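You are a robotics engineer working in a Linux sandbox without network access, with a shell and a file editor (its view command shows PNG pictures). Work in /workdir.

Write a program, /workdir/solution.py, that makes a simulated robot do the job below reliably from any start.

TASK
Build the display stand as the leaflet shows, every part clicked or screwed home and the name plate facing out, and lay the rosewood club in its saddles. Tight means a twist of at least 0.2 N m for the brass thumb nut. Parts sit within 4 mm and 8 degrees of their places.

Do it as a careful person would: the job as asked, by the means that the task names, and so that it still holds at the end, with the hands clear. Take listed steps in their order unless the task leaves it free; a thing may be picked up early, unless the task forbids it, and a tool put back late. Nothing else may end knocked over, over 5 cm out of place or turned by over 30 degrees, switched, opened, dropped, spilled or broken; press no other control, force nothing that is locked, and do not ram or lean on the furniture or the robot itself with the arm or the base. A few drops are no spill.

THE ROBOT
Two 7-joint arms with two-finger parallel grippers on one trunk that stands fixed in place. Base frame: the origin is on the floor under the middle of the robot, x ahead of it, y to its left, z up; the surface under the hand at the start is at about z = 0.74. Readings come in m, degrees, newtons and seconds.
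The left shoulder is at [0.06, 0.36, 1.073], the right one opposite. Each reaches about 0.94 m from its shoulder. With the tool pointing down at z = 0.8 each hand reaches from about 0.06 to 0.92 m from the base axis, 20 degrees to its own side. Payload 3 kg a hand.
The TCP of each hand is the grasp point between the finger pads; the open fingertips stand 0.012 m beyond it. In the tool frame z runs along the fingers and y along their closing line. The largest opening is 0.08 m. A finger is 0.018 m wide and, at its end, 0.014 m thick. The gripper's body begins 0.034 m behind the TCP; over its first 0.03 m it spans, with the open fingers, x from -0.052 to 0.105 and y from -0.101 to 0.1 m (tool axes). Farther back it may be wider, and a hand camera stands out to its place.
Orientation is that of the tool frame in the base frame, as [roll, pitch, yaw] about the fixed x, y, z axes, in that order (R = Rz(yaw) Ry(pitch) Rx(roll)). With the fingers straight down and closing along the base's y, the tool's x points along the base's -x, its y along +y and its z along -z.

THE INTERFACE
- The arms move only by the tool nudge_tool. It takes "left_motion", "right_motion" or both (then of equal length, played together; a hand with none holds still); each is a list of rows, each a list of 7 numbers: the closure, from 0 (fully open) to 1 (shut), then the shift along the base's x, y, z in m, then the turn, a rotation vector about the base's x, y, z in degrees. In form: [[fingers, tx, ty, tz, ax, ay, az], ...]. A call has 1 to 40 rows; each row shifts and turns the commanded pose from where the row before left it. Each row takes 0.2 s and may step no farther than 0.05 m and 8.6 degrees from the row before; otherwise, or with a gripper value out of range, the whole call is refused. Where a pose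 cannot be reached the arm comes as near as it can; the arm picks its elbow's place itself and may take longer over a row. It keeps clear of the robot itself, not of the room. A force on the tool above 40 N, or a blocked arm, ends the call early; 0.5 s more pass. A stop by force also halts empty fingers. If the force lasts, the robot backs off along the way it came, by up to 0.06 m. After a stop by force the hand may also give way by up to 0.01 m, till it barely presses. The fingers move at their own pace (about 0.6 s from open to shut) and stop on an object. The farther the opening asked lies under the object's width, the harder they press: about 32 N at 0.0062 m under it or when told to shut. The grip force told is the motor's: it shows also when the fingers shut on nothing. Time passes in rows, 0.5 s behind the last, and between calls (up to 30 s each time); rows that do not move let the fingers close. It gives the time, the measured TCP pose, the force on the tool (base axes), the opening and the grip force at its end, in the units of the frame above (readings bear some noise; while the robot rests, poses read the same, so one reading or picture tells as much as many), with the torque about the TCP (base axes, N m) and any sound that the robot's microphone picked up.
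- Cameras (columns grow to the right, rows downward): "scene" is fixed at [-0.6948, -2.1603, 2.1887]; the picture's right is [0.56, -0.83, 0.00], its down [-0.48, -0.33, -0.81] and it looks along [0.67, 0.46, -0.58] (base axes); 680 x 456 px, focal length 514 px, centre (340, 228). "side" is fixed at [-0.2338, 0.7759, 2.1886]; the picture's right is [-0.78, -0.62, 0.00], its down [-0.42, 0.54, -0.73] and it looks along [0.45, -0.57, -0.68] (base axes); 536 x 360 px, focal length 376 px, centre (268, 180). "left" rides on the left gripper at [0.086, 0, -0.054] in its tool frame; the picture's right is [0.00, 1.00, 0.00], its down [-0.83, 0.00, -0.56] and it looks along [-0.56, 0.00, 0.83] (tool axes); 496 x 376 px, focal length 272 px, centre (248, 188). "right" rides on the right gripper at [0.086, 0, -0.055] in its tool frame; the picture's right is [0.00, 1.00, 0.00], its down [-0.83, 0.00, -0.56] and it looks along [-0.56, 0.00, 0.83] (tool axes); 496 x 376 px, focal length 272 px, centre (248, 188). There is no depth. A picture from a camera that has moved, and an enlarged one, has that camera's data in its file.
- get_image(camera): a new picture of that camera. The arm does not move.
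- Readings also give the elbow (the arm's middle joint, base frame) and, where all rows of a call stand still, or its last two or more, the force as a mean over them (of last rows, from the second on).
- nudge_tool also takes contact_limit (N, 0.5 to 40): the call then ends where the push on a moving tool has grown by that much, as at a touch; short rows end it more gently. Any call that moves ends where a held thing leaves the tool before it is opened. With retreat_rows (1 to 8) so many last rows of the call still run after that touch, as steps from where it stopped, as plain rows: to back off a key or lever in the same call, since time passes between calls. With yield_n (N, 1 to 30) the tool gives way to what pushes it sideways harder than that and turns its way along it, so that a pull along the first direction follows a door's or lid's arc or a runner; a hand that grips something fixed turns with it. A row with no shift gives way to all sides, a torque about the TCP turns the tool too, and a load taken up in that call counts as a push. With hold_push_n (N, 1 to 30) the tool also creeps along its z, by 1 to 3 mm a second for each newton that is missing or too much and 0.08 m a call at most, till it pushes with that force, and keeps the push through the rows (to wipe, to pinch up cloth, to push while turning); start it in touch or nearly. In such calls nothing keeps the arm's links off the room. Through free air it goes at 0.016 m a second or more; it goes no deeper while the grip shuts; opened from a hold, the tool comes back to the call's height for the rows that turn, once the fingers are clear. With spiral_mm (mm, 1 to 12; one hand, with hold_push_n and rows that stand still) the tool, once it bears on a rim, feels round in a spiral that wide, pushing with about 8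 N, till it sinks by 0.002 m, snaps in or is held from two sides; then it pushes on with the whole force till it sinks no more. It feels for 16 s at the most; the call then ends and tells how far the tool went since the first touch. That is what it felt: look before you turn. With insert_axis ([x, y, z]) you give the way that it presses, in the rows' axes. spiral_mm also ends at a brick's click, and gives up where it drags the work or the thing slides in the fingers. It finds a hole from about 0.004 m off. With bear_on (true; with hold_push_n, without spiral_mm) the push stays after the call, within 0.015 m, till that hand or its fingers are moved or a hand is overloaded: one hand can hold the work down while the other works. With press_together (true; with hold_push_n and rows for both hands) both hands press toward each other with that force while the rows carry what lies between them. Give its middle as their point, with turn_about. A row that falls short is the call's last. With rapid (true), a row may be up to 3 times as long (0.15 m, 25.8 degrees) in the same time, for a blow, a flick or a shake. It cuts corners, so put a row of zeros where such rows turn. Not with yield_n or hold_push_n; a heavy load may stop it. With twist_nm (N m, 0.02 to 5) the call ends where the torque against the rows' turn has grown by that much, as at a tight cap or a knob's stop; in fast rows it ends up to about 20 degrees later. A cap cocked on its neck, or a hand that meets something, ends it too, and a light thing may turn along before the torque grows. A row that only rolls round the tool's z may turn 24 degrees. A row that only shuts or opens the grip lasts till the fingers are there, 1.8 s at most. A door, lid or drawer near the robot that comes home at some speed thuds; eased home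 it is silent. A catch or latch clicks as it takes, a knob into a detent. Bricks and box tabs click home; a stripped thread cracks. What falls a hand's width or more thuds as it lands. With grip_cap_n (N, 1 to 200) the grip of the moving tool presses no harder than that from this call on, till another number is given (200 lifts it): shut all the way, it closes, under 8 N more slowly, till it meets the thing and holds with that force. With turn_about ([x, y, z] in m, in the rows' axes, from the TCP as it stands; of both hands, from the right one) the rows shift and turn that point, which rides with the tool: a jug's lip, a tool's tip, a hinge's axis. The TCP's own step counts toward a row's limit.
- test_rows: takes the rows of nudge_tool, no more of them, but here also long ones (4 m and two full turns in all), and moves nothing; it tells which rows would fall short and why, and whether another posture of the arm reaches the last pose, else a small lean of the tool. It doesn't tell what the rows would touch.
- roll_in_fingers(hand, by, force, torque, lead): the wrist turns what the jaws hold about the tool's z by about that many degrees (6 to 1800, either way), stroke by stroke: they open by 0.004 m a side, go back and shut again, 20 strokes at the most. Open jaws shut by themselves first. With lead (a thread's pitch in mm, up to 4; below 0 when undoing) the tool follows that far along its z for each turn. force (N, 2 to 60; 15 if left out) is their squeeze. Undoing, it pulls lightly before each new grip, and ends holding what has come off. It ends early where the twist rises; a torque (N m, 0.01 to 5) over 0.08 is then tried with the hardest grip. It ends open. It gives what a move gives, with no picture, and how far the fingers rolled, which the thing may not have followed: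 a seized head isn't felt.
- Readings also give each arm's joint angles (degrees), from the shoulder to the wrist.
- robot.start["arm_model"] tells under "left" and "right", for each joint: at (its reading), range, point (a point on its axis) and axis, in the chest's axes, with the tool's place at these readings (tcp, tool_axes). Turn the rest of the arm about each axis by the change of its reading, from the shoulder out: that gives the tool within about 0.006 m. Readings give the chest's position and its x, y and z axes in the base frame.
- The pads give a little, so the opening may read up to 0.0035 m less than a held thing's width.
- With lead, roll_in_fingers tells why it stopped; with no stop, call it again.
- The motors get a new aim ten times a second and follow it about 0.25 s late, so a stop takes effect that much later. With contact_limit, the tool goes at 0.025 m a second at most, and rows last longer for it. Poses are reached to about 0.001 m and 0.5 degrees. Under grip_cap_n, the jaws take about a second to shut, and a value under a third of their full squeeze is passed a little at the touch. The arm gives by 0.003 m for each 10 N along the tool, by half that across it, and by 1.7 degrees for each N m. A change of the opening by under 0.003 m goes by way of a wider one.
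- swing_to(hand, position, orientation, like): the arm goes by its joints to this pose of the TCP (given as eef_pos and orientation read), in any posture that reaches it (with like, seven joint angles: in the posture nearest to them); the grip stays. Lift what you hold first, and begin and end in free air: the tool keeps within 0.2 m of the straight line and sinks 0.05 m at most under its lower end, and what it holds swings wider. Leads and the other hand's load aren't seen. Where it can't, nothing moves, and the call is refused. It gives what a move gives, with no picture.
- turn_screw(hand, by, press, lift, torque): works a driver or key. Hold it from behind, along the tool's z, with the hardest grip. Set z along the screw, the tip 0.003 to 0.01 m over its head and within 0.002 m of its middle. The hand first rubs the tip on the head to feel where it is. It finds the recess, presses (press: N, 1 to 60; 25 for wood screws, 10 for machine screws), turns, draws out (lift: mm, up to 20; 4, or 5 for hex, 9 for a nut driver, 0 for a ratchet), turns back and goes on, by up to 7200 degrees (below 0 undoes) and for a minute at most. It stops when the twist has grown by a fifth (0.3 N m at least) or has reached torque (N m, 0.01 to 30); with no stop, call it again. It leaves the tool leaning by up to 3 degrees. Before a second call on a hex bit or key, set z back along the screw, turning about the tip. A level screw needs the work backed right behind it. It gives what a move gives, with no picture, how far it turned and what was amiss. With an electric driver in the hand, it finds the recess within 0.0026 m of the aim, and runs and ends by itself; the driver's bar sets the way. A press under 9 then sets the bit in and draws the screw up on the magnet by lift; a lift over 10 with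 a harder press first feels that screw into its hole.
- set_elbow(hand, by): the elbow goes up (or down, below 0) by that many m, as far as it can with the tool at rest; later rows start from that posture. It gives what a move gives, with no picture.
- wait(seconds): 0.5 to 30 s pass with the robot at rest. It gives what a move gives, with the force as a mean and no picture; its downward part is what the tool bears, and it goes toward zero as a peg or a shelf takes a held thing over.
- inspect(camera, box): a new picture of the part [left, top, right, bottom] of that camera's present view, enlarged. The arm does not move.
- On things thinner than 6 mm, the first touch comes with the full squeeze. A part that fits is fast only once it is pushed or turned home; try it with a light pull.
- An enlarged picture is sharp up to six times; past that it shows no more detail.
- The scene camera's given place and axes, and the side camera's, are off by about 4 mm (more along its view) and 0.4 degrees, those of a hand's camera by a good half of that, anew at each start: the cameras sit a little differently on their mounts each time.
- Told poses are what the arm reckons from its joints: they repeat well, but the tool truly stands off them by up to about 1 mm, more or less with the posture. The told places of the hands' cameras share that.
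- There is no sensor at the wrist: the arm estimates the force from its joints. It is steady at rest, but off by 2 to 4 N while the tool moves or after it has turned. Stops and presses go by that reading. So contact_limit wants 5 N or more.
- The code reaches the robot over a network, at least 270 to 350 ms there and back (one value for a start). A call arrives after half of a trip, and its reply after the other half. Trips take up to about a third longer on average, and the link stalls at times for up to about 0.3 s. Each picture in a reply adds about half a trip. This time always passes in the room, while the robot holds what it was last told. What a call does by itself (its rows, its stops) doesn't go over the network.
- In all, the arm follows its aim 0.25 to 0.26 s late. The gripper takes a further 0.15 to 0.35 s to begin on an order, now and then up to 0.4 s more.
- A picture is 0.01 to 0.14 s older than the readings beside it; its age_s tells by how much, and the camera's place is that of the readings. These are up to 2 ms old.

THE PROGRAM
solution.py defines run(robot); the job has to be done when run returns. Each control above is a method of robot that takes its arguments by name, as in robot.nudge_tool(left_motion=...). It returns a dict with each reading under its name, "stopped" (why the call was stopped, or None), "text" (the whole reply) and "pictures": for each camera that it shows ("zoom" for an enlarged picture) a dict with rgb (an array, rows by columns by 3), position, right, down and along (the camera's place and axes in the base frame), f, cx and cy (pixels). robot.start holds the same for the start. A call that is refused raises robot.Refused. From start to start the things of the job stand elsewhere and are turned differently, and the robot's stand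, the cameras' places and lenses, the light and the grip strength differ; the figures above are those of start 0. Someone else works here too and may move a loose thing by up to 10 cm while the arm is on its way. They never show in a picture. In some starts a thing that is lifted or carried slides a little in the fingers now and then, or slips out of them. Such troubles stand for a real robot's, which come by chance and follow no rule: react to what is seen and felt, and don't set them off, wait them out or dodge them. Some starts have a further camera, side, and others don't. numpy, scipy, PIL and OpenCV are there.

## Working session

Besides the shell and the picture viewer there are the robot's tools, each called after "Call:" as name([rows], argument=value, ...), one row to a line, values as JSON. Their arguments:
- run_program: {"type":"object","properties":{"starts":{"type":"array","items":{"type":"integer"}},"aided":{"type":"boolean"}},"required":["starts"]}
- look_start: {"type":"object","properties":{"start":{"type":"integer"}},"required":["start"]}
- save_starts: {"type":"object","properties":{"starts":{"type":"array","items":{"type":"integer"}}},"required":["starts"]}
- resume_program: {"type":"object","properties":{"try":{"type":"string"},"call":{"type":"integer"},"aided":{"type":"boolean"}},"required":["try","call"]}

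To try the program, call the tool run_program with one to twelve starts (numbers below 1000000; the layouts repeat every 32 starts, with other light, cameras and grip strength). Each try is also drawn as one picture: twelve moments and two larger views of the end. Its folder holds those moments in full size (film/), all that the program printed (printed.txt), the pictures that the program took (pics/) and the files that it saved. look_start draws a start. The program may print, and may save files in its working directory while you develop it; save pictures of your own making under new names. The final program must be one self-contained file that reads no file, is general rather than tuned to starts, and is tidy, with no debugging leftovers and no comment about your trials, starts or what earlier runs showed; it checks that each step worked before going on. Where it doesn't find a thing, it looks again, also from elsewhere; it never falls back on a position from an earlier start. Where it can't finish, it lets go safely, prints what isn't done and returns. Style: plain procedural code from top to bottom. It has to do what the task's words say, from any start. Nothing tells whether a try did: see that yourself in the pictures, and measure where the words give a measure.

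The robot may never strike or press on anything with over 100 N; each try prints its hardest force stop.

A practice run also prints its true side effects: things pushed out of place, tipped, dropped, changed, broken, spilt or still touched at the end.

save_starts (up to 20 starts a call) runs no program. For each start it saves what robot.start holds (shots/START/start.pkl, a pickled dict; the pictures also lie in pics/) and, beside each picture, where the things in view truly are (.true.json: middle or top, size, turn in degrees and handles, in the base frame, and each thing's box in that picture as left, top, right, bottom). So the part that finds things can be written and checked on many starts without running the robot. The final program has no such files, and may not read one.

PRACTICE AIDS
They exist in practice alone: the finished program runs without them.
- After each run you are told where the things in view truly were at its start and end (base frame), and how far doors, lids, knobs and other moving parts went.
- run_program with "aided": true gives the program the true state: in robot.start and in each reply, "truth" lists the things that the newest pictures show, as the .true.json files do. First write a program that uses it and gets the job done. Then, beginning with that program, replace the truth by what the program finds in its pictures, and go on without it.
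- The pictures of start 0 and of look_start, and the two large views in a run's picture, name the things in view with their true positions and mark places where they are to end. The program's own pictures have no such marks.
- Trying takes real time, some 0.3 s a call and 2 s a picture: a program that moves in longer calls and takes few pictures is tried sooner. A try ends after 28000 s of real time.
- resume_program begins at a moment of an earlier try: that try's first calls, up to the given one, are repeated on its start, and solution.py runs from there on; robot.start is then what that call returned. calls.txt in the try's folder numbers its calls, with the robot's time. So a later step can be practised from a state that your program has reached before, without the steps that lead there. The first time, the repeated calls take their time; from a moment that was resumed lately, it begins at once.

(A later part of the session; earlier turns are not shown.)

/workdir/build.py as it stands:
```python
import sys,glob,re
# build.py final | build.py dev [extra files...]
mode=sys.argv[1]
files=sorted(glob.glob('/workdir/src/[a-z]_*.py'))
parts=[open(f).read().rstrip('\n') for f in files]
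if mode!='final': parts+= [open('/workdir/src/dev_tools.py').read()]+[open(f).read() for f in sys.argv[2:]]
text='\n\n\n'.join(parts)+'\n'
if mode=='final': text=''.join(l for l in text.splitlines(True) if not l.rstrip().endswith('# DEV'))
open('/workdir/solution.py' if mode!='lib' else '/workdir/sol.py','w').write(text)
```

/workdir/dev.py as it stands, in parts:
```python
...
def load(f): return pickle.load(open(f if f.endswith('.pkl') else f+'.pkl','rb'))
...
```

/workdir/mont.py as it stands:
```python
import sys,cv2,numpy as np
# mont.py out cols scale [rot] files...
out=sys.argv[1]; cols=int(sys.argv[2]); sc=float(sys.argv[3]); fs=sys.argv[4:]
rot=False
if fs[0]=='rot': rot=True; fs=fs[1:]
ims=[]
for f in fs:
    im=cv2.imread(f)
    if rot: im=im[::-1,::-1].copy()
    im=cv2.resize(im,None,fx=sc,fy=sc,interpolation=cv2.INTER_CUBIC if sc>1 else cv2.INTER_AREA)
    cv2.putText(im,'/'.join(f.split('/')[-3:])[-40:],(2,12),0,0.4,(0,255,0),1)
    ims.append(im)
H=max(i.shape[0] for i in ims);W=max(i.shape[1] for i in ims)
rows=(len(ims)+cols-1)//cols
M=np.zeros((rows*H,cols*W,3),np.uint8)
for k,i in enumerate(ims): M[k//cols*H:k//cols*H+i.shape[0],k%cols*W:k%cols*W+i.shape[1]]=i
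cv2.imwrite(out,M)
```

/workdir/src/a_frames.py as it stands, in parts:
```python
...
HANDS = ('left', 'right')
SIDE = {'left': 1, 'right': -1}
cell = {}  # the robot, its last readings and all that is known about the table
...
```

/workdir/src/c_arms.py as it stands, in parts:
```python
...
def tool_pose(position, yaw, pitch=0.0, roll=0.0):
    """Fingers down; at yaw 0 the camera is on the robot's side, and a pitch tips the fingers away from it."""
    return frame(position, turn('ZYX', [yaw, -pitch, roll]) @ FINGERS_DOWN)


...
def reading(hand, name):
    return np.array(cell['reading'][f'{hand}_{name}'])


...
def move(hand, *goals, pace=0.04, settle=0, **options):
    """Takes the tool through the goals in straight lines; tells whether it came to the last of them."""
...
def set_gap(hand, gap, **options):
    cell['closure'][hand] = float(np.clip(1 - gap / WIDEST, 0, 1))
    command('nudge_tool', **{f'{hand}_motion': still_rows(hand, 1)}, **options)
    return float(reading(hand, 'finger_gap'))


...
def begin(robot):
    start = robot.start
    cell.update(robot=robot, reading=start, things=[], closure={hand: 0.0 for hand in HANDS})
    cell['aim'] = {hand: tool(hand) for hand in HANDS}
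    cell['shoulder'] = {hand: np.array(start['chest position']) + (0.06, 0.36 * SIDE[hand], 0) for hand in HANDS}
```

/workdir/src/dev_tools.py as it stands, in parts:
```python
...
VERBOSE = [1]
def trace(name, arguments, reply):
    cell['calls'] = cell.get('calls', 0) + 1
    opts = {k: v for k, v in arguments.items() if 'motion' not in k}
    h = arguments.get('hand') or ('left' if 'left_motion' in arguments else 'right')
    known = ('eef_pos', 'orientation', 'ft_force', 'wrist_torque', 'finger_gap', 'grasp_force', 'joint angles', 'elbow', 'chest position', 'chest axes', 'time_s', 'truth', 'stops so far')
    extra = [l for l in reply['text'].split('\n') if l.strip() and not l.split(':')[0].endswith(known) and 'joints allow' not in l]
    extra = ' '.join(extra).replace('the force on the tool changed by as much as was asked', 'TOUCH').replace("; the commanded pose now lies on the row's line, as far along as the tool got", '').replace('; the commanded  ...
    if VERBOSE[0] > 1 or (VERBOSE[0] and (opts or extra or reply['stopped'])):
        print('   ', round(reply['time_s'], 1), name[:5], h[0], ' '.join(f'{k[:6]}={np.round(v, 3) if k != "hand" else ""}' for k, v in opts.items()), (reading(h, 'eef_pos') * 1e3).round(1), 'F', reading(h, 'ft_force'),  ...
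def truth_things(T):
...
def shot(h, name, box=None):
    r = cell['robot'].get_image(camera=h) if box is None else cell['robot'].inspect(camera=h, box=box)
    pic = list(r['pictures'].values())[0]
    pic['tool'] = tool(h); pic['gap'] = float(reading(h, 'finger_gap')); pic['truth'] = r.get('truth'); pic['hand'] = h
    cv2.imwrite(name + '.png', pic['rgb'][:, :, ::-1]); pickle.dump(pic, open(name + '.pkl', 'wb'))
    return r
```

```bash
cd /workdir && sed -i "s/'ft_force', 'wrist/'ft_force', 'mean force', 'wrist/" src/dev_tools.py; sed -E 's/(left|right)_mean force: \[[^]]*\]//g' runs/010_start31/printed.txt | awk '/STEP 5/,/STEP 12/' | grep -v "|  *$" | grep -v "left to go" | cut -c1-300
```

```text
STEP 5 token
gap 0.0347
    545.4 nudge l contac=6 [525.6 -52.7 792.8] F [0.4 0.  0.1] gap 34.7 | stopped in row 4 (left hand): TOUCH
    548.1 nudge l hold_p=8 spiral=3 [525.7 -52.4 785.7] F [0.4 0.8 3.6] gap 34.7 |   the left tool went since the first touch: [-0.0001, 0.0, -0.0066] stopped in row 3 (left hand): it sank and bears again, or is held from two sides
    pull [-5.6  8.4 25.6]
[('walnut plinth', [0.514, -0.053, 0.764], -90.0, 0, [0.74, 0.788]), ('wooden token', [0.527, -0.053, 0.775], -90.0, 0, [0.764, 0.786])]
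STEP 6 plate
    570.7 nudge l contac=8 [343.3 301.2 810.3] F [ 0.2  1.1 -0.2] gap 15.7 | left hand out of reach, approached as far as the arm can: row 2 (row 2: joint 4 at its end (1 is at the shoulder); short by 0.008 m and 0.0 degrees)
gap 0.0
    pull [-4.3  5.4 25.1]
[('walnut plinth', [0.514, -0.053, 0.764], -90.0, 0, [0.74, 0.788]), ('name plate', [0.343, 0.302, 0.764], -90.0, 0, [0.744, 0.784])]
STEP 7 concho
    602.8 nudge r  [ 308.1 -430.1  936.3] F [ 0.6 -1.8  1.6] gap 38.1 | right hand out of reach, approached as far as the arm can: row 5 (row 5: the arm would meet the robot's body; short by 0.034 m and 0.0 degrees)
    604.4 nudge r contac=8 [ 308.  -430.2  936.3] F [0.1 0.  0. ] gap 38.1 | right hand out of reach, approached as far as the arm can: row 1 (row 1: the arm would meet the robot's body; short by 0.01 m and 0.0 degrees)
gap 0.0
    607.0 nudge r  [ 308.  -430.2  936.4] F [ 0.1  0.  -0.1] gap 0.0 | right hand out of reach, approached as far as the arm can: row 1 (row 1: the arm would meet the robot's body; short by 0.034 m and 0.0 degrees)
    611.2 nudge r contac=6 [ 308.  -430.2  936.4] F [0.  0.2 0.1] gap 0.0 | right hand out of reach, approached as far as the arm can: row 1 (row 1: the arm would meet the robot's body; short by 0.004 m and 0.0 degrees)
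    624.0 nudge r hold_p=8 spiral=3 [ 308.  -430.2  936.4] F [0.  0.4 0.2] gap 0.0 |   right hand out of reach, approached as far as the arm can: row 1, 2, 3 (row 1: the arm would meet the robot's body; short by 0.0 m and 0.0 degrees)
    625.1 nudge r hold_p=10 [ 308.  -430.2  936.4] F [0.  0.4 0.1] gap 0.0 | right hand out of reach, approached as far as the arm can: row 1 (row 1: the arm would meet the robot's body; short by 0.0 m and 0.0 degrees)
    626.2 nudge r hold_p=18 [ 308.  -430.2  936.4] F [-0.2  0.4  0.1] gap 0.0 | right hand out of reach, approached as far as the arm can: row 1 (row 1: the arm would meet the robot's body; short by 0.0 m and 0.0 degrees)
    627.2 nudge r hold_p=28 [ 308.  -430.2  936.4] F [-0.1  0.5  0.2] gap 0.0 | right hand out of reach, approached as far as the arm can: row 1 (row 1: the arm would meet the robot's body; short by 0.0 m and 0.0 degrees)
    pull [-0.4  0.7 -0.1]
[('walnut plinth', [0.514, -0.053, 0.764], -90.0, 0, [0.74, 0.788]), ('silver concho', [0.272, -0.421, 0.753], -144.0, 0, [0.74, 0.767]), ('silver concho', [0.427, -0.541, 0.753], -86.0, 0, [0.74, 0.767])]
    635.0 nudge r  [ 307.6 -430.4  937.2] F [-2.   2.2 -2.1] gap 40.0 | right hand out of reach, approached as far as the arm can: row 2 (row 2: the arm would meet the robot's body; short by 0.027 m and 0.0 degrees)
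STEP 8 concho
    641.0 nudge r contac=8 [ 427.  -540.5  765.3] F [1.4 1.2 2. ] gap 37.8 | stopped in row 5 (right hand): TOUCH
gap 0.0263
    650.5 nudge r contac=6 [472.1  57.7 788.8] F [0.2 0.5 0.5] gap 26.3 | stopped in row 3 (right hand): TOUCH
    655.4 nudge r hold_p=8 spiral=3 [471.1  56.3 779.1] F [-1.1  2.3  1.8] gap 26.3 |   the right tool went since the first touch: [-0.0009, -0.0013, -0.0096] heard: snap stopped in row 3 (right hand): it sank and bears again, or is held from two sides
    pull [-5.9 -7.6 23. ]
[('walnut plinth', [0.514, -0.053, 0.764], -90.0, 0, [0.74, 0.788]), ('silver concho', [0.272, -0.421, 0.753], -144.0, 0, [0.74, 0.767]), ('silver concho', [0.472, 0.056, 0.768], -85.0, 0, [0.754, 0.781])]
STEP 9 slim pillar
gap 0.0294
    692.0 nudge l contac=6 [527.  121.6 818.1] F [-0.8  0.4  0.2] gap 29.4 | stopped in row 4 (left hand): TOUCH
    696.3 nudge l hold_p=8 spiral=3 [525.2 122.6 807.3] F [-2.5 -0.4  0.2] gap 29.4 |   the left tool went since the first touch: [-0.0019, 0.0013, -0.0109] heard: snap stopped in row 3 (left hand): it sank and bears again, or is held from two sides
    pull [-6.1  4.6 21.1]
[('walnut plinth', [0.514, -0.053, 0.764], -90.0, 0, [0.74, 0.788]), ('slim pillar', [0.525, 0.122, 0.79], -90.0, 0, [0.753, 0.827])]
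STEP 10 stout pillar
    717.6 nudge l contac=8 [633.3  72.2 796.4] F [ 1.1 -0.7 -0.9] gap 50.4 | stopped in row 5 (left hand): TOUCH
gap 0.0395
    722.1 nudge l  [585.  -66.4 879.4] F [-0.1 -0.5 -2. ] gap 39.5 | left hand out of reach, approached as far as the arm can: row 7 (row 7: joint 1 at its end (1 is at the shoulder); short by 0.013 m and 0.0 degrees)
    725.1 nudge l contac=6 [585.  -66.1 879.5] F [ 0.   0.  -0.3] gap 39.5 | left hand out of reach, approached as far as the arm can: row 1 (row 1: joint 1 at its end (1 is at the shoulder); short by 0.004 m and 0.0 degrees)
    746.0 nudge l hold_p=8 spiral=3 [585.2 -67.6 820.3] F [1.4 1.  8.2] gap 39.5 |  left hand out of reach, approached as far as the arm can: row 3 (row 3: joint 1, 2 at its end (1 is at the shoulder); short by 0.0 m and 0.0 degrees)  the left tool went since the first touch: [0.0004, -0.0004, 0.0]
    pull [ 0.6  0.  22.8]
[('walnut plinth', [0.514, -0.053, 0.764], -90.0, 0, [0.74, 0.788]), ('stout pillar', [0.593, -0.068, 0.799], 87.0, 8, [0.76, 0.839])]
STEP 11 small saddle
gap 0.0577
    778.2 nudge l contac=6 [525.9 121.2 838.8] F [ 0.4 -0.9  2. ] gap 57.7 | stopped in row 4 (left hand): TOUCH
    781.4 nudge l hold_p=8 spiral=3 [525.4 121.8 831.6] F [ 1.7 -2.2  0.8] gap 57.7 |   the left tool went since the first touch: [-0.0007, 0.0007, -0.0068] heard: snap stopped in row 3 (left hand): it sank and bears again, or is held from two sides
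    pull [-2.3  4.  25. ]
[('walnut plinth', [0.514, -0.053, 0.764], -90.0, 0, [0.74, 0.788]), ('small saddle', [0.526, 0.122, 0.832], 90.0, 0, [0.819, 0.844])]
STEP 12 large saddle
```

View /workdir/runs/010_start31/film.png

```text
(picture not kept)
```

```bash
cd /workdir && python - <<'EOF'
import pickle,glob,numpy as np
st=pickle.load(open('shots/31/start.pkl','rb'))
am=st['arm_model']
for h in am:
    print(h)
    v=am[h]
    if isinstance(v,dict):
        for k,x in v.items():
            if isinstance(x,list) and isinstance(x[0],dict):
                for j in x: print('  ',j)
            else: print(' ',k,x)
    else: print(v)
EOF
cat runs/010_start31/calls.txt | awk 'NR%20==0' | tr '\n' ';'
```

```text
left
  at [35.06, -12.29, 7.39, 132.14, 1.83, 60.08, 41.45]
  range [[-164.0, 164.0], [-99.0, 99.0], [-164.0, 164.0], [6.0, 174.0], [-164.0, 164.0], [-33.0, 179.0], [-209.0, 119.0]]
  point [[0.06, 0.36, 0.0], [0.06, 0.36, 0.0], [0.005, 0.3986, 0.3088], [0.0643, 0.344, 0.3262], [0.3431, 0.0949, 0.206], [0.3431, 0.0949, 0.206], [0.4091, 0.0368, 0.0989]]
  axis [[0.0, 0.0, -1.0], [0.5745, 0.8185, 0.0], [0.1742, -0.1222, -0.9771], [0.6725, 0.7396, 0.0274], [-0.6502, 0.5728, 0.4991], [0.6609, 0.7505, -0.0003], [0.0005, -0.0001, 1.0]]
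  slides [False, False, False, False, False, False, False]
  tcp [0.4091, 0.0368, -0.0011]
  tool_axes [[-1.0, -0.0014, 0.0005], [-0.0014, 1.0, 0.0001], [-0.0005, 0.0001, -1.0]]
right
  at [-5.11, -22.42, -0.29, 139.23, -0.13, 63.21, -5.31]
  range [[-164.0, 164.0], [-99.0, 99.0], [-164.0, 164.0], [6.0, 174.0], [-164.0, 164.0], [-33.0, 179.0], [-209.0, 119.0]]
  point [[0.06, -0.36, 0.0], [0.06, -0.36, 0.0], [-0.0601, -0.3493, 0.2921], [0.0159, -0.3565, 0.3236], [0.3942, -0.3919, 0.2241], [0.3942, -0.3919, 0.2241], [0.4818, -0.4, 0.1171]]
  axis [[0.0, 0.0, 1.0], [0.0891, 0.996, 0.0], [-0.3799, 0.034, 0.9244], [0.0937, 0.9956, 0.0019], [0.8887, -0.0828, -0.4509], [0.0927, 0.9957, -0.0001], [-0.0002, -0.0001, -1.0]]
  slides [False, False, False, False, False, False, False]
  tcp [0.4817, -0.4001, 0.0171]
  tool_axes [[-1.0, 0.0002, 0.0002], [0.0002, 1.0, -0.0001], [-0.0002, -0.0001, -1.0]]
20 41.4 s nudge_tool;40 78.2 s nudge_tool;60 118.5 s inspect;80 483.2 s roll_in_fingers;100 558.1 s nudge_tool;120 594.5 s get_image;140 633.3 s nudge_tool;160 671.1 s nudge_tool;180 714.3 s nudge_tool;200 766.6 s get_image;220 806.3 s nudge_tool;240 860.6 s nudge_tool;
```

```bash
cd /workdir && cat > t_survey.py <<'EOF'
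def run(robot):
    begin(robot)
    VERBOSE[0]=1
    things=truth_things(robot.start['truth'])
    pickle.dump(robot.start['truth'],open('T.pkl','wb'))
    px=[t for t in things if t['kind']=='plinth'][0]['pose'][0,3]
    for h in HANDS: move(h,tool_pose((0.45,0.42*SIDE[h],1.02),0,-22))
    for h in HANDS:
        k=0
        for x,pitch,ys in((0.42,-22,(0.54,0.32,0.10)),(0.56,-15,(0.10,0.32,0.54)),(min(px+0.11,0.76),-5,(0.56,0.34,0.12))):
            for y in ys:
                move(h,tool_pose((x,y*SIDE[h],0.97),0,pitch),pace=0.049,settle=2)
                shot(h,f'{h}{k}'); k+=1
                if k==2:
                    for s in(-1,1):
                        u=int(248+s*0.052*271.5/0.095); shot(h,f'f{h}{s}',[u-82,250,u+82,374])
                    set_gap(h,0.016); shot(h,f'f{h}0',[166,250,330,374]); cell['closure'][h]=0
        print(h,reading(h,'joint angles'))
        move(h,tool_pose((0.45,0.42*SIDE[h],1.02),0,0),pace=0.049)
    print(time.time())
EOF
python build.py dev t_survey.py && python -c "import solution"
```

```text
(no output)
```

Call:
run_program(starts=[32,33,34,35,36,37,38,39,40,41,42,43], aided=true)

```text
start 32: the program ran to its end; ended at 67 s after 48 calls; force stops 0; side effects: none; picture: runs/011_start32/film.png
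truly, at the start (base frame, m): walnut plinth middle [0.69, -0.009, 0.764], turned -94.0 degrees; red leather panel middle [0.633, -0.33, 0.755], turned 0.0 degrees; wooden token middle [0.659, 0.505, 0.751], turned 173.0 degrees; silver washer middle [0.474, -0.339, 0.748], turned -89.0 degrees; name plate middle [0.493, 0.352, 0.764], turned -90.0 degrees; silver washer middle [0.531, -0.512, 0.744], turned -38.0 degrees; rosewood club middle [0.508, -0.01, 0.774], turned -90.0 degrees; slim pillar middle [0.535, 0.373, 0.781], turned 56.0 degrees; brass thumb nut middle [0.463, -0.4, 0.752], turned -9.0 degrees; brass thumb nut middle [0.429, -0.192, 0.748], turned 115.0 degrees; silver concho middle [0.413, -0.395, 0.753], turned 25.0 degrees; stout pillar middle [0.539, 0.477, 0.777], turned -26.0 degrees; small saddle middle [0.633, 0.402, 0.756], turned -90.0 degrees; silver concho middle [0.42, -0.502, 0.753], turned 46.0 degrees; large saddle middle [0.623, 0.32, 0.756], turned -90.0 degrees; pillar tray middle [0.608, 0.352, 0.748], turned -90.0 degrees
truly, at the end (base frame, m): walnut plinth middle [0.69, -0.009, 0.764], turned -94.0 degrees; red leather panel middle [0.633, -0.33, 0.755], turned 0.0 degrees; wooden token middle [0.659, 0.505, 0.751], turned 173.0 degrees; silver washer middle [0.474, -0.339, 0.748], turned -89.0 degrees; name plate middle [0.493, 0.352, 0.764], turned -90.0 degrees; silver washer middle [0.531, -0.512, 0.744], turned -38.0 degrees; rosewood club middle [0.508, -0.01, 0.774], turned -90.0 degrees; slim pillar middle [0.535, 0.373, 0.781], turned 56.0 degrees; brass thumb nut middle [0.463, -0.4, 0.752], turned -9.0 degrees; brass thumb nut middle [0.429, -0.192, 0.748], turned 115.0 degrees; silver concho middle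 [0.413, -0.395, 0.753], turned 25.0 degrees; stout pillar middle [0.539, 0.477, 0.777], turned -26.0 degrees; small saddle middle [0.633, 0.402, 0.756], turned -90.0 degrees; silver concho middle [0.42, -0.502, 0.753], turned 46.0 degrees; large saddle middle [0.623, 0.32, 0.756], turned -90.0 degrees; brass tray middle [0.608, -0.372, 0.747], turned -90.0 degrees
left [17.9 44.5  1.1 66.   0.7 74.1 18.5]
right [17.3 44.5  1.9 66.   0.2 74.3 18.6]
1798009897.5188596

start 33: the program ran to its end; ended at 68 s after 48 calls; force stops 0; side effects: none; picture: runs/011_start33/film.png
truly, at the start (base frame, m): walnut plinth middle [0.718, -0.06, 0.764], turned -90.0 degrees; red leather panel middle [0.683, -0.38, 0.755], turned 0.0 degrees; wooden token middle [0.474, 0.31, 0.751], turned 36.0 degrees; silver washer middle [0.824, -0.311, 0.744], turned -104.0 degrees; name plate middle [0.54, 0.319, 0.764], turned -94.0 degrees; silver washer middle [0.808, -0.563, 0.744], turned -49.0 degrees; rosewood club middle [0.546, -0.067, 0.774], turned -90.0 degrees; slim pillar middle [0.883, 0.23, 0.777], turned -24.0 degrees; brass thumb nut middle [0.465, -0.234, 0.748], turned -122.0 degrees; brass thumb nut middle [0.464, -0.483, 0.748], turned 97.0 degrees; silver concho middle [0.519, -0.573, 0.753], turned -151.0 degrees; stout pillar middle [0.825, 0.147, 0.777], turned 88.0 degrees; small saddle middle [0.653, 0.445, 0.752], turned -79.0 degrees; silver concho middle [0.873, -0.418, 0.753], turned 65.0 degrees; large saddle middle [0.668, 0.279, 0.756], turned -94.0 degrees; brass tray middle [0.658, -0.422, 0.747], turned -90.0 degrees
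truly, at the end (base frame, m): walnut plinth middle [0.718, -0.06, 0.764], turned -90.0 degrees; red leather panel middle [0.683, -0.38, 0.755], turned 0.0 degrees; wooden token middle [0.474, 0.31, 0.751], turned 36.0 degrees; silver washer middle [0.824, -0.311, 0.744], turned -104.0 degrees; name plate middle [0.54, 0.319, 0.764], turned -94.0 degrees; silver washer middle [0.808, -0.563, 0.744], turned -49.0 degrees; rosewood club middle [0.546, -0.067, 0.774], turned -90.0 degrees; slim pillar middle [0.883, 0.23, 0.777], turned -24.0 degrees; brass thumb nut middle [0.465, -0.234, 0.748], turned -122.0 degrees; brass thumb nut middle [0.464, -0.483, 0.748], turned 97.0 degrees; silver concho middle [0.519, -0.573, 0.753], turned -151.0 degrees; stout pillar middle [0.825, 0.147, 0.777], turned 88.0 degrees; small saddle middle [0.653, 0.445, 0.752], turned -79.0 degrees; silver concho middle [0.873, -0.418, 0.753], turned 65.0 degrees; large saddle middle [0.668, 0.279, 0.756], turned -94.0 degrees; brass tray middle [0.658, -0.422, 0.747], turned -90.0 degrees
left [21.1 44.8 -4.  65.6  4.5 74.6 16.7]
right [15.8 44.7  4.2 65.8 -1.4 74.4 19.4]
1798009921.0218189

start 34: the program ran to its end; ended at 64 s after 48 calls; force stops 0; side effects: none; picture: runs/011_start34/film.png
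truly, at the start (base frame, m): walnut plinth middle [0.593, 0.138, 0.764], turned -91.0 degrees; red leather panel middle [0.583, -0.18, 0.755], turned 0.0 degrees; wooden token middle [0.503, 0.673, 0.751], turned -104.0 degrees; silver washer middle [0.73, -0.01, 0.744], turned 103.0 degrees; name plate middle [0.429, 0.494, 0.764], turned -90.0 degrees; silver washer middle [0.583, -0.365, 0.744], turned -114.0 degrees; rosewood club middle [0.458, 0.14, 0.774], turned -90.0 degrees; slim pillar middle [0.769, 0.397, 0.777], turned 102.0 degrees; brass thumb nut middle [0.754, -0.147, 0.748], turned -46.0 degrees; brass thumb nut middle [0.378, -0.241, 0.748], turned -47.0 degrees; silver concho middle [0.381, 0.035, 0.753], turned -101.0 degrees; stout pillar middle [0.659, 0.459, 0.782], turned -90.0 degrees; small saddle middle [0.753, 0.598, 0.752], turned 113.0 degrees; large saddle middle [0.559, 0.462, 0.756], turned -90.0 degrees; brass tray middle [0.558, -0.222, 0.747], turned -90.0 degrees; pillar tray middle [0.544, 0.494, 0.748], turned -90.0 degrees
truly, at the end (base frame, m): walnut plinth middle [0.593, 0.138, 0.764], turned -91.0 degrees; red leather panel middle [0.583, -0.18, 0.755], turned 0.0 degrees; wooden token middle [0.503, 0.673, 0.751], turned -104.0 degrees; silver washer middle [0.73, -0.01, 0.744], turned 103.0 degrees; name plate middle [0.429, 0.494, 0.764], turned -90.0 degrees; silver washer middle [0.583, -0.365, 0.744], turned -114.0 degrees; rosewood club middle [0.458, 0.14, 0.774], turned -90.0 degrees; slim pillar middle [0.769, 0.397, 0.777], turned 102.0 degrees; brass thumb nut middle [0.754, -0.147, 0.748], turned -46.0 degrees; brass thumb nut middle [0.378, -0.241, 0.748], turned -47.0 degrees; stout pillar middle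 [0.659, 0.459, 0.782], turned -90.0 degrees; small saddle middle [0.753, 0.598, 0.752], turned 113.0 degrees; silver concho middle [0.465, -0.372, 0.753], turned 58.0 degrees; large saddle middle [0.559, 0.462, 0.756], turned -90.0 degrees; pillar tray middle [0.544, 0.494, 0.748], turned -90.0 degrees; brass tray middle [0.558, -0.222, 0.747], turned -90.0 degrees
left [16.6 32.5  4.4 86.2 -0.7 66.1 20.8]
right [25.5 32.7 -6.9 86.   5.9 66.4 16.9]
1798009895.9853752

start 35: the program ran to its end; ended at 64 s after 48 calls; force stops 0; side effects: none; picture: runs/011_start35/film.png
truly, at the start (base frame, m): walnut plinth middle [0.703, 0.033, 0.764], turned -87.0 degrees; red leather panel middle [0.683, -0.28, 0.755], turned 0.0 degrees; wooden token middle [0.636, 0.565, 0.751], turned 88.0 degrees; silver washer middle [0.775, -0.465, 0.744], turned 92.0 degrees; name plate middle [0.543, 0.402, 0.764], turned -90.0 degrees; silver washer middle [0.86, -0.216, 0.744], turned -34.0 degrees; rosewood club middle [0.558, 0.04, 0.774], turned -90.0 degrees; slim pillar middle [0.831, 0.156, 0.777], turned -10.0 degrees; brass thumb nut middle [0.721, -0.45, 0.748], turned 102.0 degrees; brass thumb nut middle [0.475, -0.202, 0.748], turned 161.0 degrees; silver concho middle [0.532, -0.449, 0.753], turned 151.0 degrees; stout pillar middle [0.602, 0.442, 0.781], turned -4.0 degrees; small saddle middle [0.83, 0.576, 0.752], turned 8.0 degrees; silver concho middle [0.59, -0.483, 0.753], turned 0.0 degrees; large saddle middle [0.673, 0.37, 0.756], turned -90.0 degrees; brass tray middle [0.658, -0.322, 0.747], turned -90.0 degrees
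truly, at the end (base frame, m): walnut plinth middle [0.703, 0.033, 0.764], turned -87.0 degrees; red leather panel middle [0.683, -0.28, 0.755], turned 0.0 degrees; wooden token middle [0.636, 0.565, 0.751], turned 88.0 degrees; silver washer middle [0.775, -0.465, 0.744], turned 92.0 degrees; name plate middle [0.543, 0.402, 0.764], turned -90.0 degrees; silver washer middle [0.86, -0.216, 0.744], turned -34.0 degrees; rosewood club middle [0.558, 0.04, 0.774], turned -90.0 degrees; slim pillar middle [0.831, 0.156, 0.777], turned -10.0 degrees; brass thumb nut middle [0.721, -0.45, 0.748], turned 102.0 degrees; brass thumb nut middle [0.475, -0.202, 0.748], turned 161.0 degrees; silver concho middle [0.532, -0.449, 0.753], turned 151.0 degrees; stout pillar middle [0.602, 0.442, 0.781], turned -4.0 degrees; small saddle middle [0.83, 0.576, 0.752], turned 8.0 degrees; silver concho middle [0.59, -0.483, 0.753], turned 0.0 degrees; large saddle middle [0.673, 0.37, 0.756], turned -90.0 degrees; pillar tray middle [0.658, 0.402, 0.748], turned -90.0 degrees
left [17.7 44.5  1.3 65.9  0.5 74.3 18.4]
right [17.2 44.8  2.1 65.4  0.2 74.6 18.7]
1798009943.2197328

start 36: the program ran to its end; ended at 63 s after 48 calls; force stops 0; side effects: none; picture: runs/011_start36/film.png
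truly, at the start (base frame, m): walnut plinth middle [0.658, 0.031, 0.764], turned -91.0 degrees; red leather panel middle [0.633, -0.28, 0.755], turned 0.0 degrees; wooden token middle [0.545, 0.425, 0.755], turned -10.0 degrees; silver washer middle [0.778, -0.21, 0.744], turned 49.0 degrees; name plate middle [0.502, 0.415, 0.764], turned -94.0 degrees; silver washer middle [0.659, -0.457, 0.744], turned 21.0 degrees; rosewood club middle [0.485, 0.042, 0.774], turned -91.0 degrees; slim pillar middle [0.762, 0.573, 0.777], turned -22.0 degrees; brass thumb nut middle [0.733, -0.375, 0.752], turned -34.0 degrees; brass thumb nut middle [0.723, -0.465, 0.748], turned -83.0 degrees; stout pillar middle [0.773, 0.276, 0.777], turned 82.0 degrees; small saddle middle [0.772, 0.169, 0.752], turned 15.0 degrees; silver concho middle [0.567, -0.456, 0.753], turned 115.0 degrees; large saddle middle [0.63, 0.373, 0.756], turned -94.0 degrees; brass tray middle [0.608, -0.322, 0.747], turned -90.0 degrees; pillar tray middle [0.617, 0.406, 0.748], turned -94.0 degrees
truly, at the end (base frame, m): walnut plinth middle [0.658, 0.031, 0.764], turned -91.0 degrees; red leather panel middle [0.633, -0.28, 0.755], turned 0.0 degrees; wooden token middle [0.545, 0.425, 0.755], turned -10.0 degrees; silver washer middle [0.778, -0.21, 0.744], turned 49.0 degrees; name plate middle [0.502, 0.415, 0.764], turned -94.0 degrees; silver washer middle [0.659, -0.457, 0.744], turned 21.0 degrees; rosewood club middle [0.485, 0.042, 0.774], turned -91.0 degrees; slim pillar middle [0.762, 0.573, 0.777], turned -22.0 degrees; brass thumb nut middle [0.733, -0.375, 0.752], turned -34.0 degrees; brass thumb nut middle [0.723, -0.465, 0.748], turned -83.0 degrees; silver concho middle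 [0.473, -0.459, 0.753], turned -119.0 degrees; stout pillar middle [0.773, 0.276, 0.777], turned 82.0 degrees; small saddle middle [0.772, 0.169, 0.752], turned 15.0 degrees; silver concho middle [0.567, -0.456, 0.753], turned 115.0 degrees; large saddle middle [0.63, 0.373, 0.756], turned -94.0 degrees; pillar tray middle [0.617, 0.406, 0.748], turned -94.0 degrees
left [20.2 44.6 -2.6 65.9  3.5 74.4 17.2]
right [16.5 44.7  3.3 65.6 -0.8 74.5 19.2]
1798009918.495068

start 37: the program ran to its end; ended at 68 s after 48 calls; force stops 0; side effects: none; picture: runs/011_start37/film.png
truly, at the start (base frame, m): walnut plinth middle [0.726, 0.06, 0.764], turned -88.0 degrees; red leather panel middle [0.683, -0.28, 0.755], turned 0.0 degrees; wooden token middle [0.584, 0.353, 0.755], turned 180.0 degrees; silver washer middle [0.542, -0.448, 0.744], turned -171.0 degrees; name plate middle [0.543, 0.402, 0.764], turned -90.0 degrees; silver washer middle [0.708, -0.467, 0.744], turned 39.0 degrees; rosewood club middle [0.556, 0.048, 0.774], turned -90.0 degrees; slim pillar middle [0.688, 0.534, 0.777], turned 63.0 degrees; brass thumb nut middle [0.82, -0.439, 0.748], turned 104.0 degrees; brass thumb nut middle [0.756, -0.348, 0.752], turned 55.0 degrees; silver concho middle [0.639, -0.359, 0.757], turned 102.0 degrees; stout pillar middle [0.773, 0.367, 0.782], turned -90.0 degrees; small saddle middle [0.829, 0.551, 0.752], turned 55.0 degrees; silver concho middle [0.469, -0.229, 0.753], turned 43.0 degrees; large saddle middle [0.673, 0.37, 0.756], turned -90.0 degrees; pillar tray middle [0.658, 0.402, 0.748], turned -90.0 degrees
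truly, at the end (base frame, m): walnut plinth middle [0.726, 0.06, 0.764], turned -88.0 degrees; red leather panel middle [0.683, -0.28, 0.755], turned 0.0 degrees; silver washer middle [0.542, -0.448, 0.744], turned -171.0 degrees; silver washer middle [0.708, -0.467, 0.744], turned 39.0 degrees; rosewood club middle [0.556, 0.048, 0.774], turned -90.0 degrees; slim pillar middle [0.688, 0.534, 0.777], turned 63.0 degrees; brass thumb nut middle [0.82, -0.439, 0.748], turned 104.0 degrees; brass thumb nut middle [0.756, -0.348, 0.752], turned 55.0 degrees; silver concho middle [0.639, -0.359, 0.757], turned 102.0 degrees; stout pillar middle [0.773, 0.367, 0.782], turned -90.0 degrees; small saddle middle [0.829, 0.551, 0.752], turned 55.0 degrees; silver concho middle [0.469, -0.229, 0.753], turned 43.0 degrees; large saddle middle [0.673, 0.37, 0.756], turned -90.0 degrees; pillar tray middle [0.658, 0.402, 0.748], turned -90.0 degrees; brass tray middle [0.658, -0.322, 0.747], turned -90.0 degrees
left [18.  44.6  0.7 65.8  1.1 74.6 18.3]
right [17.1 44.8  2.2 65.6  0.1 74.4 18.7]
1798009943.6858733

start 38: the program ran to its end; ended at 66 s after 48 calls; force stops 0; side effects: none; picture: runs/011_start38/film.png
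truly, at the start (base frame, m): walnut plinth middle [0.722, -0.022, 0.764], turned -88.0 degrees; red leather panel middle [0.683, -0.33, 0.755], turned 0.0 degrees; wooden token middle [0.912, 0.507, 0.751], turned -33.0 degrees; silver washer middle [0.865, -0.436, 0.744], turned 46.0 degrees; name plate middle [0.543, 0.352, 0.764], turned -90.0 degrees; silver washer middle [0.926, -0.36, 0.744], turned 139.0 degrees; rosewood club middle [0.54, -0.007, 0.774], turned -90.0 degrees; slim pillar middle [0.733, 0.539, 0.777], turned 84.0 degrees; brass thumb nut middle [0.843, -0.186, 0.748], turned 144.0 degrees; brass thumb nut middle [0.692, -0.507, 0.748], turned 80.0 degrees; silver concho middle [0.609, -0.443, 0.757], turned 176.0 degrees; stout pillar middle [0.773, 0.317, 0.782], turned -90.0 degrees; small saddle middle [0.527, 0.486, 0.752], turned 67.0 degrees; silver concho middle [0.537, -0.308, 0.757], turned 177.0 degrees; large saddle middle [0.673, 0.32, 0.756], turned -90.0 degrees; brass tray middle [0.658, -0.372, 0.747], turned -90.0 degrees
truly, at the end (base frame, m): walnut plinth middle [0.722, -0.022, 0.764], turned -88.0 degrees; red leather panel middle [0.683, -0.33, 0.755], turned 0.0 degrees; wooden token middle [0.912, 0.507, 0.751], turned -33.0 degrees; silver washer middle [0.865, -0.436, 0.744], turned 46.0 degrees; name plate middle [0.543, 0.352, 0.764], turned -90.0 degrees; silver washer middle [0.926, -0.36, 0.744], turned 139.0 degrees; rosewood club middle [0.54, -0.007, 0.774], turned -90.0 degrees; slim pillar middle [0.733, 0.539, 0.777], turned 84.0 degrees; brass thumb nut middle [0.843, -0.186, 0.748], turned 144.0 degrees; brass thumb nut middle [0.692, -0.507, 0.748], turned 80.0 degrees; silver concho middle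 [0.609, -0.443, 0.757], turned 176.0 degrees; stout pillar middle [0.773, 0.317, 0.782], turned -90.0 degrees; small saddle middle [0.527, 0.486, 0.752], turned 67.0 degrees; silver concho middle [0.537, -0.308, 0.757], turned 177.0 degrees; large saddle middle [0.673, 0.32, 0.756], turned -90.0 degrees; brass tray middle [0.658, -0.372, 0.747], turned -90.0 degrees
left [19.9 44.8 -2.1 65.4  3.2 74.8 17.2]
right [16.  44.7  4.  65.8 -1.3 74.3 19.4]
1798009896.8095543

start 39: the program ran to its end; ended at 67 s after 48 calls; force stops 0; side effects: none; picture: runs/011_start39/film.png
truly, at the start (base frame, m): walnut plinth middle [0.784, -0.02, 0.764], turned -84.0 degrees; red leather panel middle [0.733, -0.33, 0.755], turned 0.0 degrees; wooden token middle [0.517, 0.207, 0.751], turned 163.0 degrees; silver washer middle [0.912, -0.316, 0.744], turned 112.0 degrees; name plate middle [0.593, 0.352, 0.764], turned -90.0 degrees; silver washer middle [0.668, -0.401, 0.748], turned -154.0 degrees; rosewood club middle [0.608, -0.01, 0.774], turned -90.0 degrees; slim pillar middle [0.626, 0.333, 0.781], turned -85.0 degrees; brass thumb nut middle [0.64, -0.533, 0.748], turned -123.0 degrees; brass thumb nut middle [0.766, -0.532, 0.748], turned 45.0 degrees; silver concho middle [0.573, -0.319, 0.757], turned 150.0 degrees; stout pillar middle [0.729, 0.515, 0.777], turned -82.0 degrees; small saddle middle [0.733, 0.402, 0.756], turned -90.0 degrees; silver concho middle [0.575, -0.498, 0.753], turned -86.0 degrees; large saddle middle [0.723, 0.32, 0.756], turned -90.0 degrees; brass tray middle [0.708, -0.372, 0.747], turned -90.0 degrees
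truly, at the end (base frame, m): walnut plinth middle [0.784, -0.02, 0.764], turned -84.0 degrees; red leather panel middle [0.733, -0.33, 0.755], turned 0.0 degrees; wooden token middle [0.517, 0.207, 0.751], turned 163.0 degrees; silver washer middle [0.912, -0.316, 0.744], turned 112.0 degrees; name plate middle [0.593, 0.352, 0.764], turned -90.0 degrees; silver washer middle [0.668, -0.401, 0.748], turned -154.0 degrees; rosewood club middle [0.608, -0.01, 0.774], turned -90.0 degrees; slim pillar middle [0.626, 0.333, 0.781], turned -85.0 degrees; brass thumb nut middle [0.64, -0.533, 0.748], turned -123.0 degrees; brass thumb nut middle [0.766, -0.532, 0.748], turned 45.0 degrees; silver concho middle [0.573, -0.319, 0.757], turned 150.0 degrees; stout pillar middle [0.729, 0.515, 0.777], turned -82.0 degrees; small saddle middle [0.733, 0.402, 0.756], turned -90.0 degrees; silver concho middle [0.575, -0.498, 0.753], turned -86.0 degrees; large saddle middle [0.723, 0.32, 0.756], turned -90.0 degrees; brass tray middle [0.708, -0.372, 0.747], turned -90.0 degrees
left [23.  44.8 -6.9 65.9  6.6 74.4 15.9]
right [17.  44.7  2.5 65.7 -0.3 74.3 18.8]
1798009898.1947565

start 40: the program ran to its end; ended at 63 s after 48 calls; force stops 0; side effects: none; picture: runs/011_start40/film.png
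truly, at the start (base frame, m): walnut plinth middle [0.614, 0.048, 0.764], turned -92.0 degrees; red leather panel middle [0.583, -0.28, 0.755], turned 0.0 degrees; wooden token middle [0.474, 0.546, 0.751], turned 82.0 degrees; silver washer middle [0.74, -0.116, 0.744], turned -27.0 degrees; name plate middle [0.443, 0.402, 0.764], turned -90.0 degrees; silver washer middle [0.764, -0.403, 0.744], turned -31.0 degrees; rosewood club middle [0.452, 0.044, 0.774], turned -91.0 degrees; slim pillar middle [0.502, 0.465, 0.781], turned -173.0 degrees; brass thumb nut middle [0.636, -0.341, 0.752], turned -137.0 degrees; brass thumb nut middle [0.644, -0.477, 0.748], turned 179.0 degrees; silver concho middle [0.39, -0.448, 0.753], turned -50.0 degrees; stout pillar middle [0.375, 0.444, 0.778], turned -134.0 degrees; small saddle middle [0.769, 0.555, 0.752], turned -79.0 degrees; silver concho middle [0.562, -0.479, 0.753], turned 159.0 degrees; large saddle middle [0.573, 0.37, 0.756], turned -90.0 degrees; brass tray middle [0.558, -0.322, 0.747], turned -90.0 degrees
truly, at the end (base frame, m): walnut plinth middle [0.614, 0.048, 0.764], turned -92.0 degrees; red leather panel middle [0.583, -0.28, 0.755], turned 0.0 degrees; wooden token middle [0.474, 0.546, 0.751], turned 82.0 degrees; silver washer middle [0.74, -0.116, 0.744], turned -27.0 degrees; name plate middle [0.443, 0.402, 0.764], turned -90.0 degrees; silver washer middle [0.764, -0.403, 0.744], turned -31.0 degrees; rosewood club middle [0.452, 0.044, 0.774], turned -91.0 degrees; slim pillar middle [0.502, 0.465, 0.781], turned -173.0 degrees; brass thumb nut middle [0.636, -0.341, 0.752], turned -137.0 degrees; brass thumb nut middle [0.644, -0.477, 0.748], turned 179.0 degrees; silver concho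 middle [0.39, -0.448, 0.753], turned -50.0 degrees; stout pillar middle [0.375, 0.444, 0.778], turned -134.0 degrees; small saddle middle [0.769, 0.555, 0.752], turned -79.0 degrees; silver concho middle [0.562, -0.479, 0.753], turned 159.0 degrees; large saddle middle [0.573, 0.37, 0.756], turned -90.0 degrees; pillar tray middle [0.558, 0.402, 0.748], turned -90.0 degrees
left [20.5 36.6 -1.4 79.4  2.8 68.9 18.3]
right [17.5 36.8  2.5 79.1  0.2 69.  19.5]
1798009917.4416249

start 41: the program ran to its end; ended at 65 s after 48 calls; force stops 0; side effects: none; picture: runs/011_start41/film.png
truly, at the start (base frame, m): walnut plinth middle [0.659, 0.011, 0.764], turned -95.0 degrees; red leather panel middle [0.633, -0.33, 0.755], turned 0.0 degrees; wooden token middle [0.583, 0.509, 0.751], turned -150.0 degrees; silver washer middle [0.821, -0.338, 0.744], turned 13.0 degrees; name plate middle [0.493, 0.352, 0.764], turned -90.0 degrees; silver washer middle [0.626, -0.41, 0.748], turned -18.0 degrees; rosewood club middle [0.5, -0.017, 0.774], turned -90.0 degrees; slim pillar middle [0.794, 0.233, 0.777], turned -98.0 degrees; brass thumb nut middle [0.507, -0.499, 0.748], turned -93.0 degrees; brass thumb nut middle [0.484, -0.326, 0.752], turned 57.0 degrees; silver concho middle [0.626, -0.506, 0.753], turned -105.0 degrees; stout pillar middle [0.429, 0.334, 0.778], turned 68.0 degrees; small saddle middle [0.829, 0.389, 0.752], turned 55.0 degrees; silver concho middle [0.777, -0.496, 0.753], turned 31.0 degrees; large saddle middle [0.701, 0.523, 0.752], turned -100.0 degrees; brass tray middle [0.608, -0.372, 0.747], turned -90.0 degrees
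truly, at the end (base frame, m): walnut plinth middle [0.659, 0.011, 0.764], turned -95.0 degrees; red leather panel middle [0.633, -0.33, 0.755], turned 0.0 degrees; wooden token middle [0.583, 0.509, 0.751], turned -150.0 degrees; silver washer middle [0.821, -0.338, 0.744], turned 13.0 degrees; silver washer middle [0.626, -0.41, 0.748], turned -18.0 degrees; rosewood club middle [0.5, -0.017, 0.774], turned -90.0 degrees; slim pillar middle [0.794, 0.233, 0.777], turned -98.0 degrees; brass thumb nut middle [0.507, -0.499, 0.748], turned -93.0 degrees; brass thumb nut middle [0.484, -0.326, 0.752], turned 57.0 degrees; silver concho middle [0.626, -0.506, 0.753], turned -105.0 degrees; stout pillar middle [0.429, 0.334, 0.778], turned 68.0 degrees; small saddle middle [0.829, 0.389, 0.752], turned 55.0 degrees; silver concho middle [0.777, -0.496, 0.753], turned 31.0 degrees; large saddle middle [0.701, 0.523, 0.752], turned -100.0 degrees; brass tray middle [0.608, -0.372, 0.747], turned -90.0 degrees; pillar tray middle [0.608, 0.352, 0.748], turned -90.0 degrees
left [19.5 44.7 -1.5 65.7  2.6 74.5 17.5]
right [16.6 44.7  3.  65.8 -0.5 74.3 19.2]
1798009941.9202802

start 42: the program ran to its end; ended at 63 s after 48 calls; force stops 0; side effects: none; picture: runs/011_start42/film.png
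truly, at the start (base frame, m): walnut plinth middle [0.719, 0.043, 0.764], turned -95.0 degrees; red leather panel middle [0.683, -0.28, 0.755], turned 0.0 degrees; wooden token middle [0.587, 0.342, 0.755], turned -13.0 degrees; silver washer middle [0.757, -0.469, 0.744], turned 157.0 degrees; name plate middle [0.542, 0.39, 0.764], turned -90.0 degrees; silver washer middle [0.851, -0.457, 0.744], turned -140.0 degrees; rosewood club middle [0.54, 0.037, 0.774], turned -89.0 degrees; slim pillar middle [0.752, 0.569, 0.777], turned 25.0 degrees; brass thumb nut middle [0.694, -0.391, 0.752], turned -57.0 degrees; brass thumb nut middle [0.65, -0.443, 0.748], turned -167.0 degrees; silver concho middle [0.512, -0.454, 0.753], turned 116.0 degrees; stout pillar middle [0.811, 0.538, 0.777], turned -106.0 degrees; small saddle middle [0.896, 0.386, 0.752], turned 168.0 degrees; silver concho middle [0.602, -0.342, 0.757], turned -35.0 degrees; large saddle middle [0.673, 0.358, 0.756], turned -90.0 degrees; brass tray middle [0.658, -0.322, 0.747], turned -90.0 degrees
truly, at the end (base frame, m): walnut plinth middle [0.719, 0.043, 0.764], turned -95.0 degrees; red leather panel middle [0.683, -0.28, 0.755], turned 0.0 degrees; silver washer middle [0.757, -0.469, 0.744], turned 157.0 degrees; name plate middle [0.542, 0.39, 0.764], turned -90.0 degrees; silver washer middle [0.851, -0.457, 0.744], turned -140.0 degrees; rosewood club middle [0.54, 0.037, 0.774], turned -89.0 degrees; slim pillar middle [0.752, 0.569, 0.777], turned 25.0 degrees; brass thumb nut middle [0.694, -0.391, 0.752], turned -57.0 degrees; brass thumb nut middle [0.65, -0.443, 0.748], turned -167.0 degrees; silver concho middle [0.512, -0.454, 0.753], turned 116.0 degrees; stout pillar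 middle [0.811, 0.538, 0.777], turned -106.0 degrees; small saddle middle [0.896, 0.386, 0.752], turned 168.0 degrees; silver concho middle [0.602, -0.342, 0.757], turned -35.0 degrees; large saddle middle [0.673, 0.358, 0.756], turned -90.0 degrees; pillar tray middle [0.657, 0.39, 0.748], turned -90.0 degrees; brass tray middle [0.658, -0.322, 0.747], turned -90.0 degrees
left [16.7 44.6  2.8 65.8 -0.3 74.3 19. ]
right [16.9 44.7  2.5 65.7 -0.1 74.5 18.9]
1798009940.8359334

start 43: the program ran to its end; ended at 67 s after 48 calls; force stops 0; side effects: none; picture: runs/011_start43/film.png
truly, at the start (base frame, m): walnut plinth middle [0.683, 0.131, 0.764], turned -95.0 degrees; red leather panel middle [0.636, -0.175, 0.755], turned -1.0 degrees; wooden token middle [0.422, 0.525, 0.751], turned -162.0 degrees; silver washer middle [0.839, -0.195, 0.744], turned -29.0 degrees; name plate middle [0.493, 0.502, 0.764], turned -90.0 degrees; silver washer middle [0.655, -0.282, 0.748], turned -157.0 degrees; rosewood club middle [0.482, 0.151, 0.774], turned -89.0 degrees; slim pillar middle [0.532, 0.518, 0.781], turned -5.0 degrees; brass thumb nut middle [0.716, -0.379, 0.748], turned 142.0 degrees; brass thumb nut middle [0.484, -0.157, 0.752], turned 137.0 degrees; silver concho middle [0.456, -0.382, 0.753], turned -115.0 degrees; stout pillar middle [0.723, 0.467, 0.782], turned -90.0 degrees; small saddle middle [0.643, 0.62, 0.752], turned -106.0 degrees; silver concho middle [0.584, -0.236, 0.757], turned -104.0 degrees; large saddle middle [0.623, 0.47, 0.756], turned -90.0 degrees; brass tray middle [0.61, -0.217, 0.747], turned -91.0 degrees
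truly, at the end (base frame, m): walnut plinth middle [0.683, 0.131, 0.764], turned -95.0 degrees; red leather panel middle [0.636, -0.175, 0.755], turned -1.0 degrees; wooden token middle [0.422, 0.525, 0.751], turned -162.0 degrees; silver washer middle [0.839, -0.195, 0.744], turned -29.0 degrees; name plate middle [0.493, 0.502, 0.764], turned -90.0 degrees; silver washer middle [0.655, -0.282, 0.748], turned -157.0 degrees; rosewood club middle [0.482, 0.151, 0.774], turned -89.0 degrees; slim pillar middle [0.532, 0.518, 0.781], turned -5.0 degrees; brass thumb nut middle [0.716, -0.379, 0.748], turned 142.0 degrees; brass thumb nut middle [0.484, -0.157, 0.752], turned 137.0 degrees; silver concho middle [0.456, -0.382, 0.753], turned -115.0 degrees; stout pillar middle [0.723, 0.467, 0.782], turned -90.0 degrees; small saddle middle [0.643, 0.62, 0.752], turned -106.0 degrees; silver concho middle [0.584, -0.236, 0.757], turned -104.0 degrees; large saddle middle [0.623, 0.47, 0.756], turned -90.0 degrees; pillar tray middle [0.608, 0.502, 0.748], turned -90.0 degrees
left [16.2 44.8  3.6 65.5 -0.9 74.6 19.2]
right [20.2 44.6 -2.6 66.   3.7 74.2 17.1]
1798009920.8914537
```

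```bash
cd /workdir && R=runs/011_start42; python mont.py m.png 6 0.66 rot $R/left{6,7,8}.png $R/right{8,7,6}.png $R/left{5,4,3}.png $R/right{3,4,5}.png $R/left{0,1,2}.png $R/right{2,1,0}.png $R/fleft{1,0,-1}.png $R/fright{1,0,-1}.png
```

```text
(no output)
```

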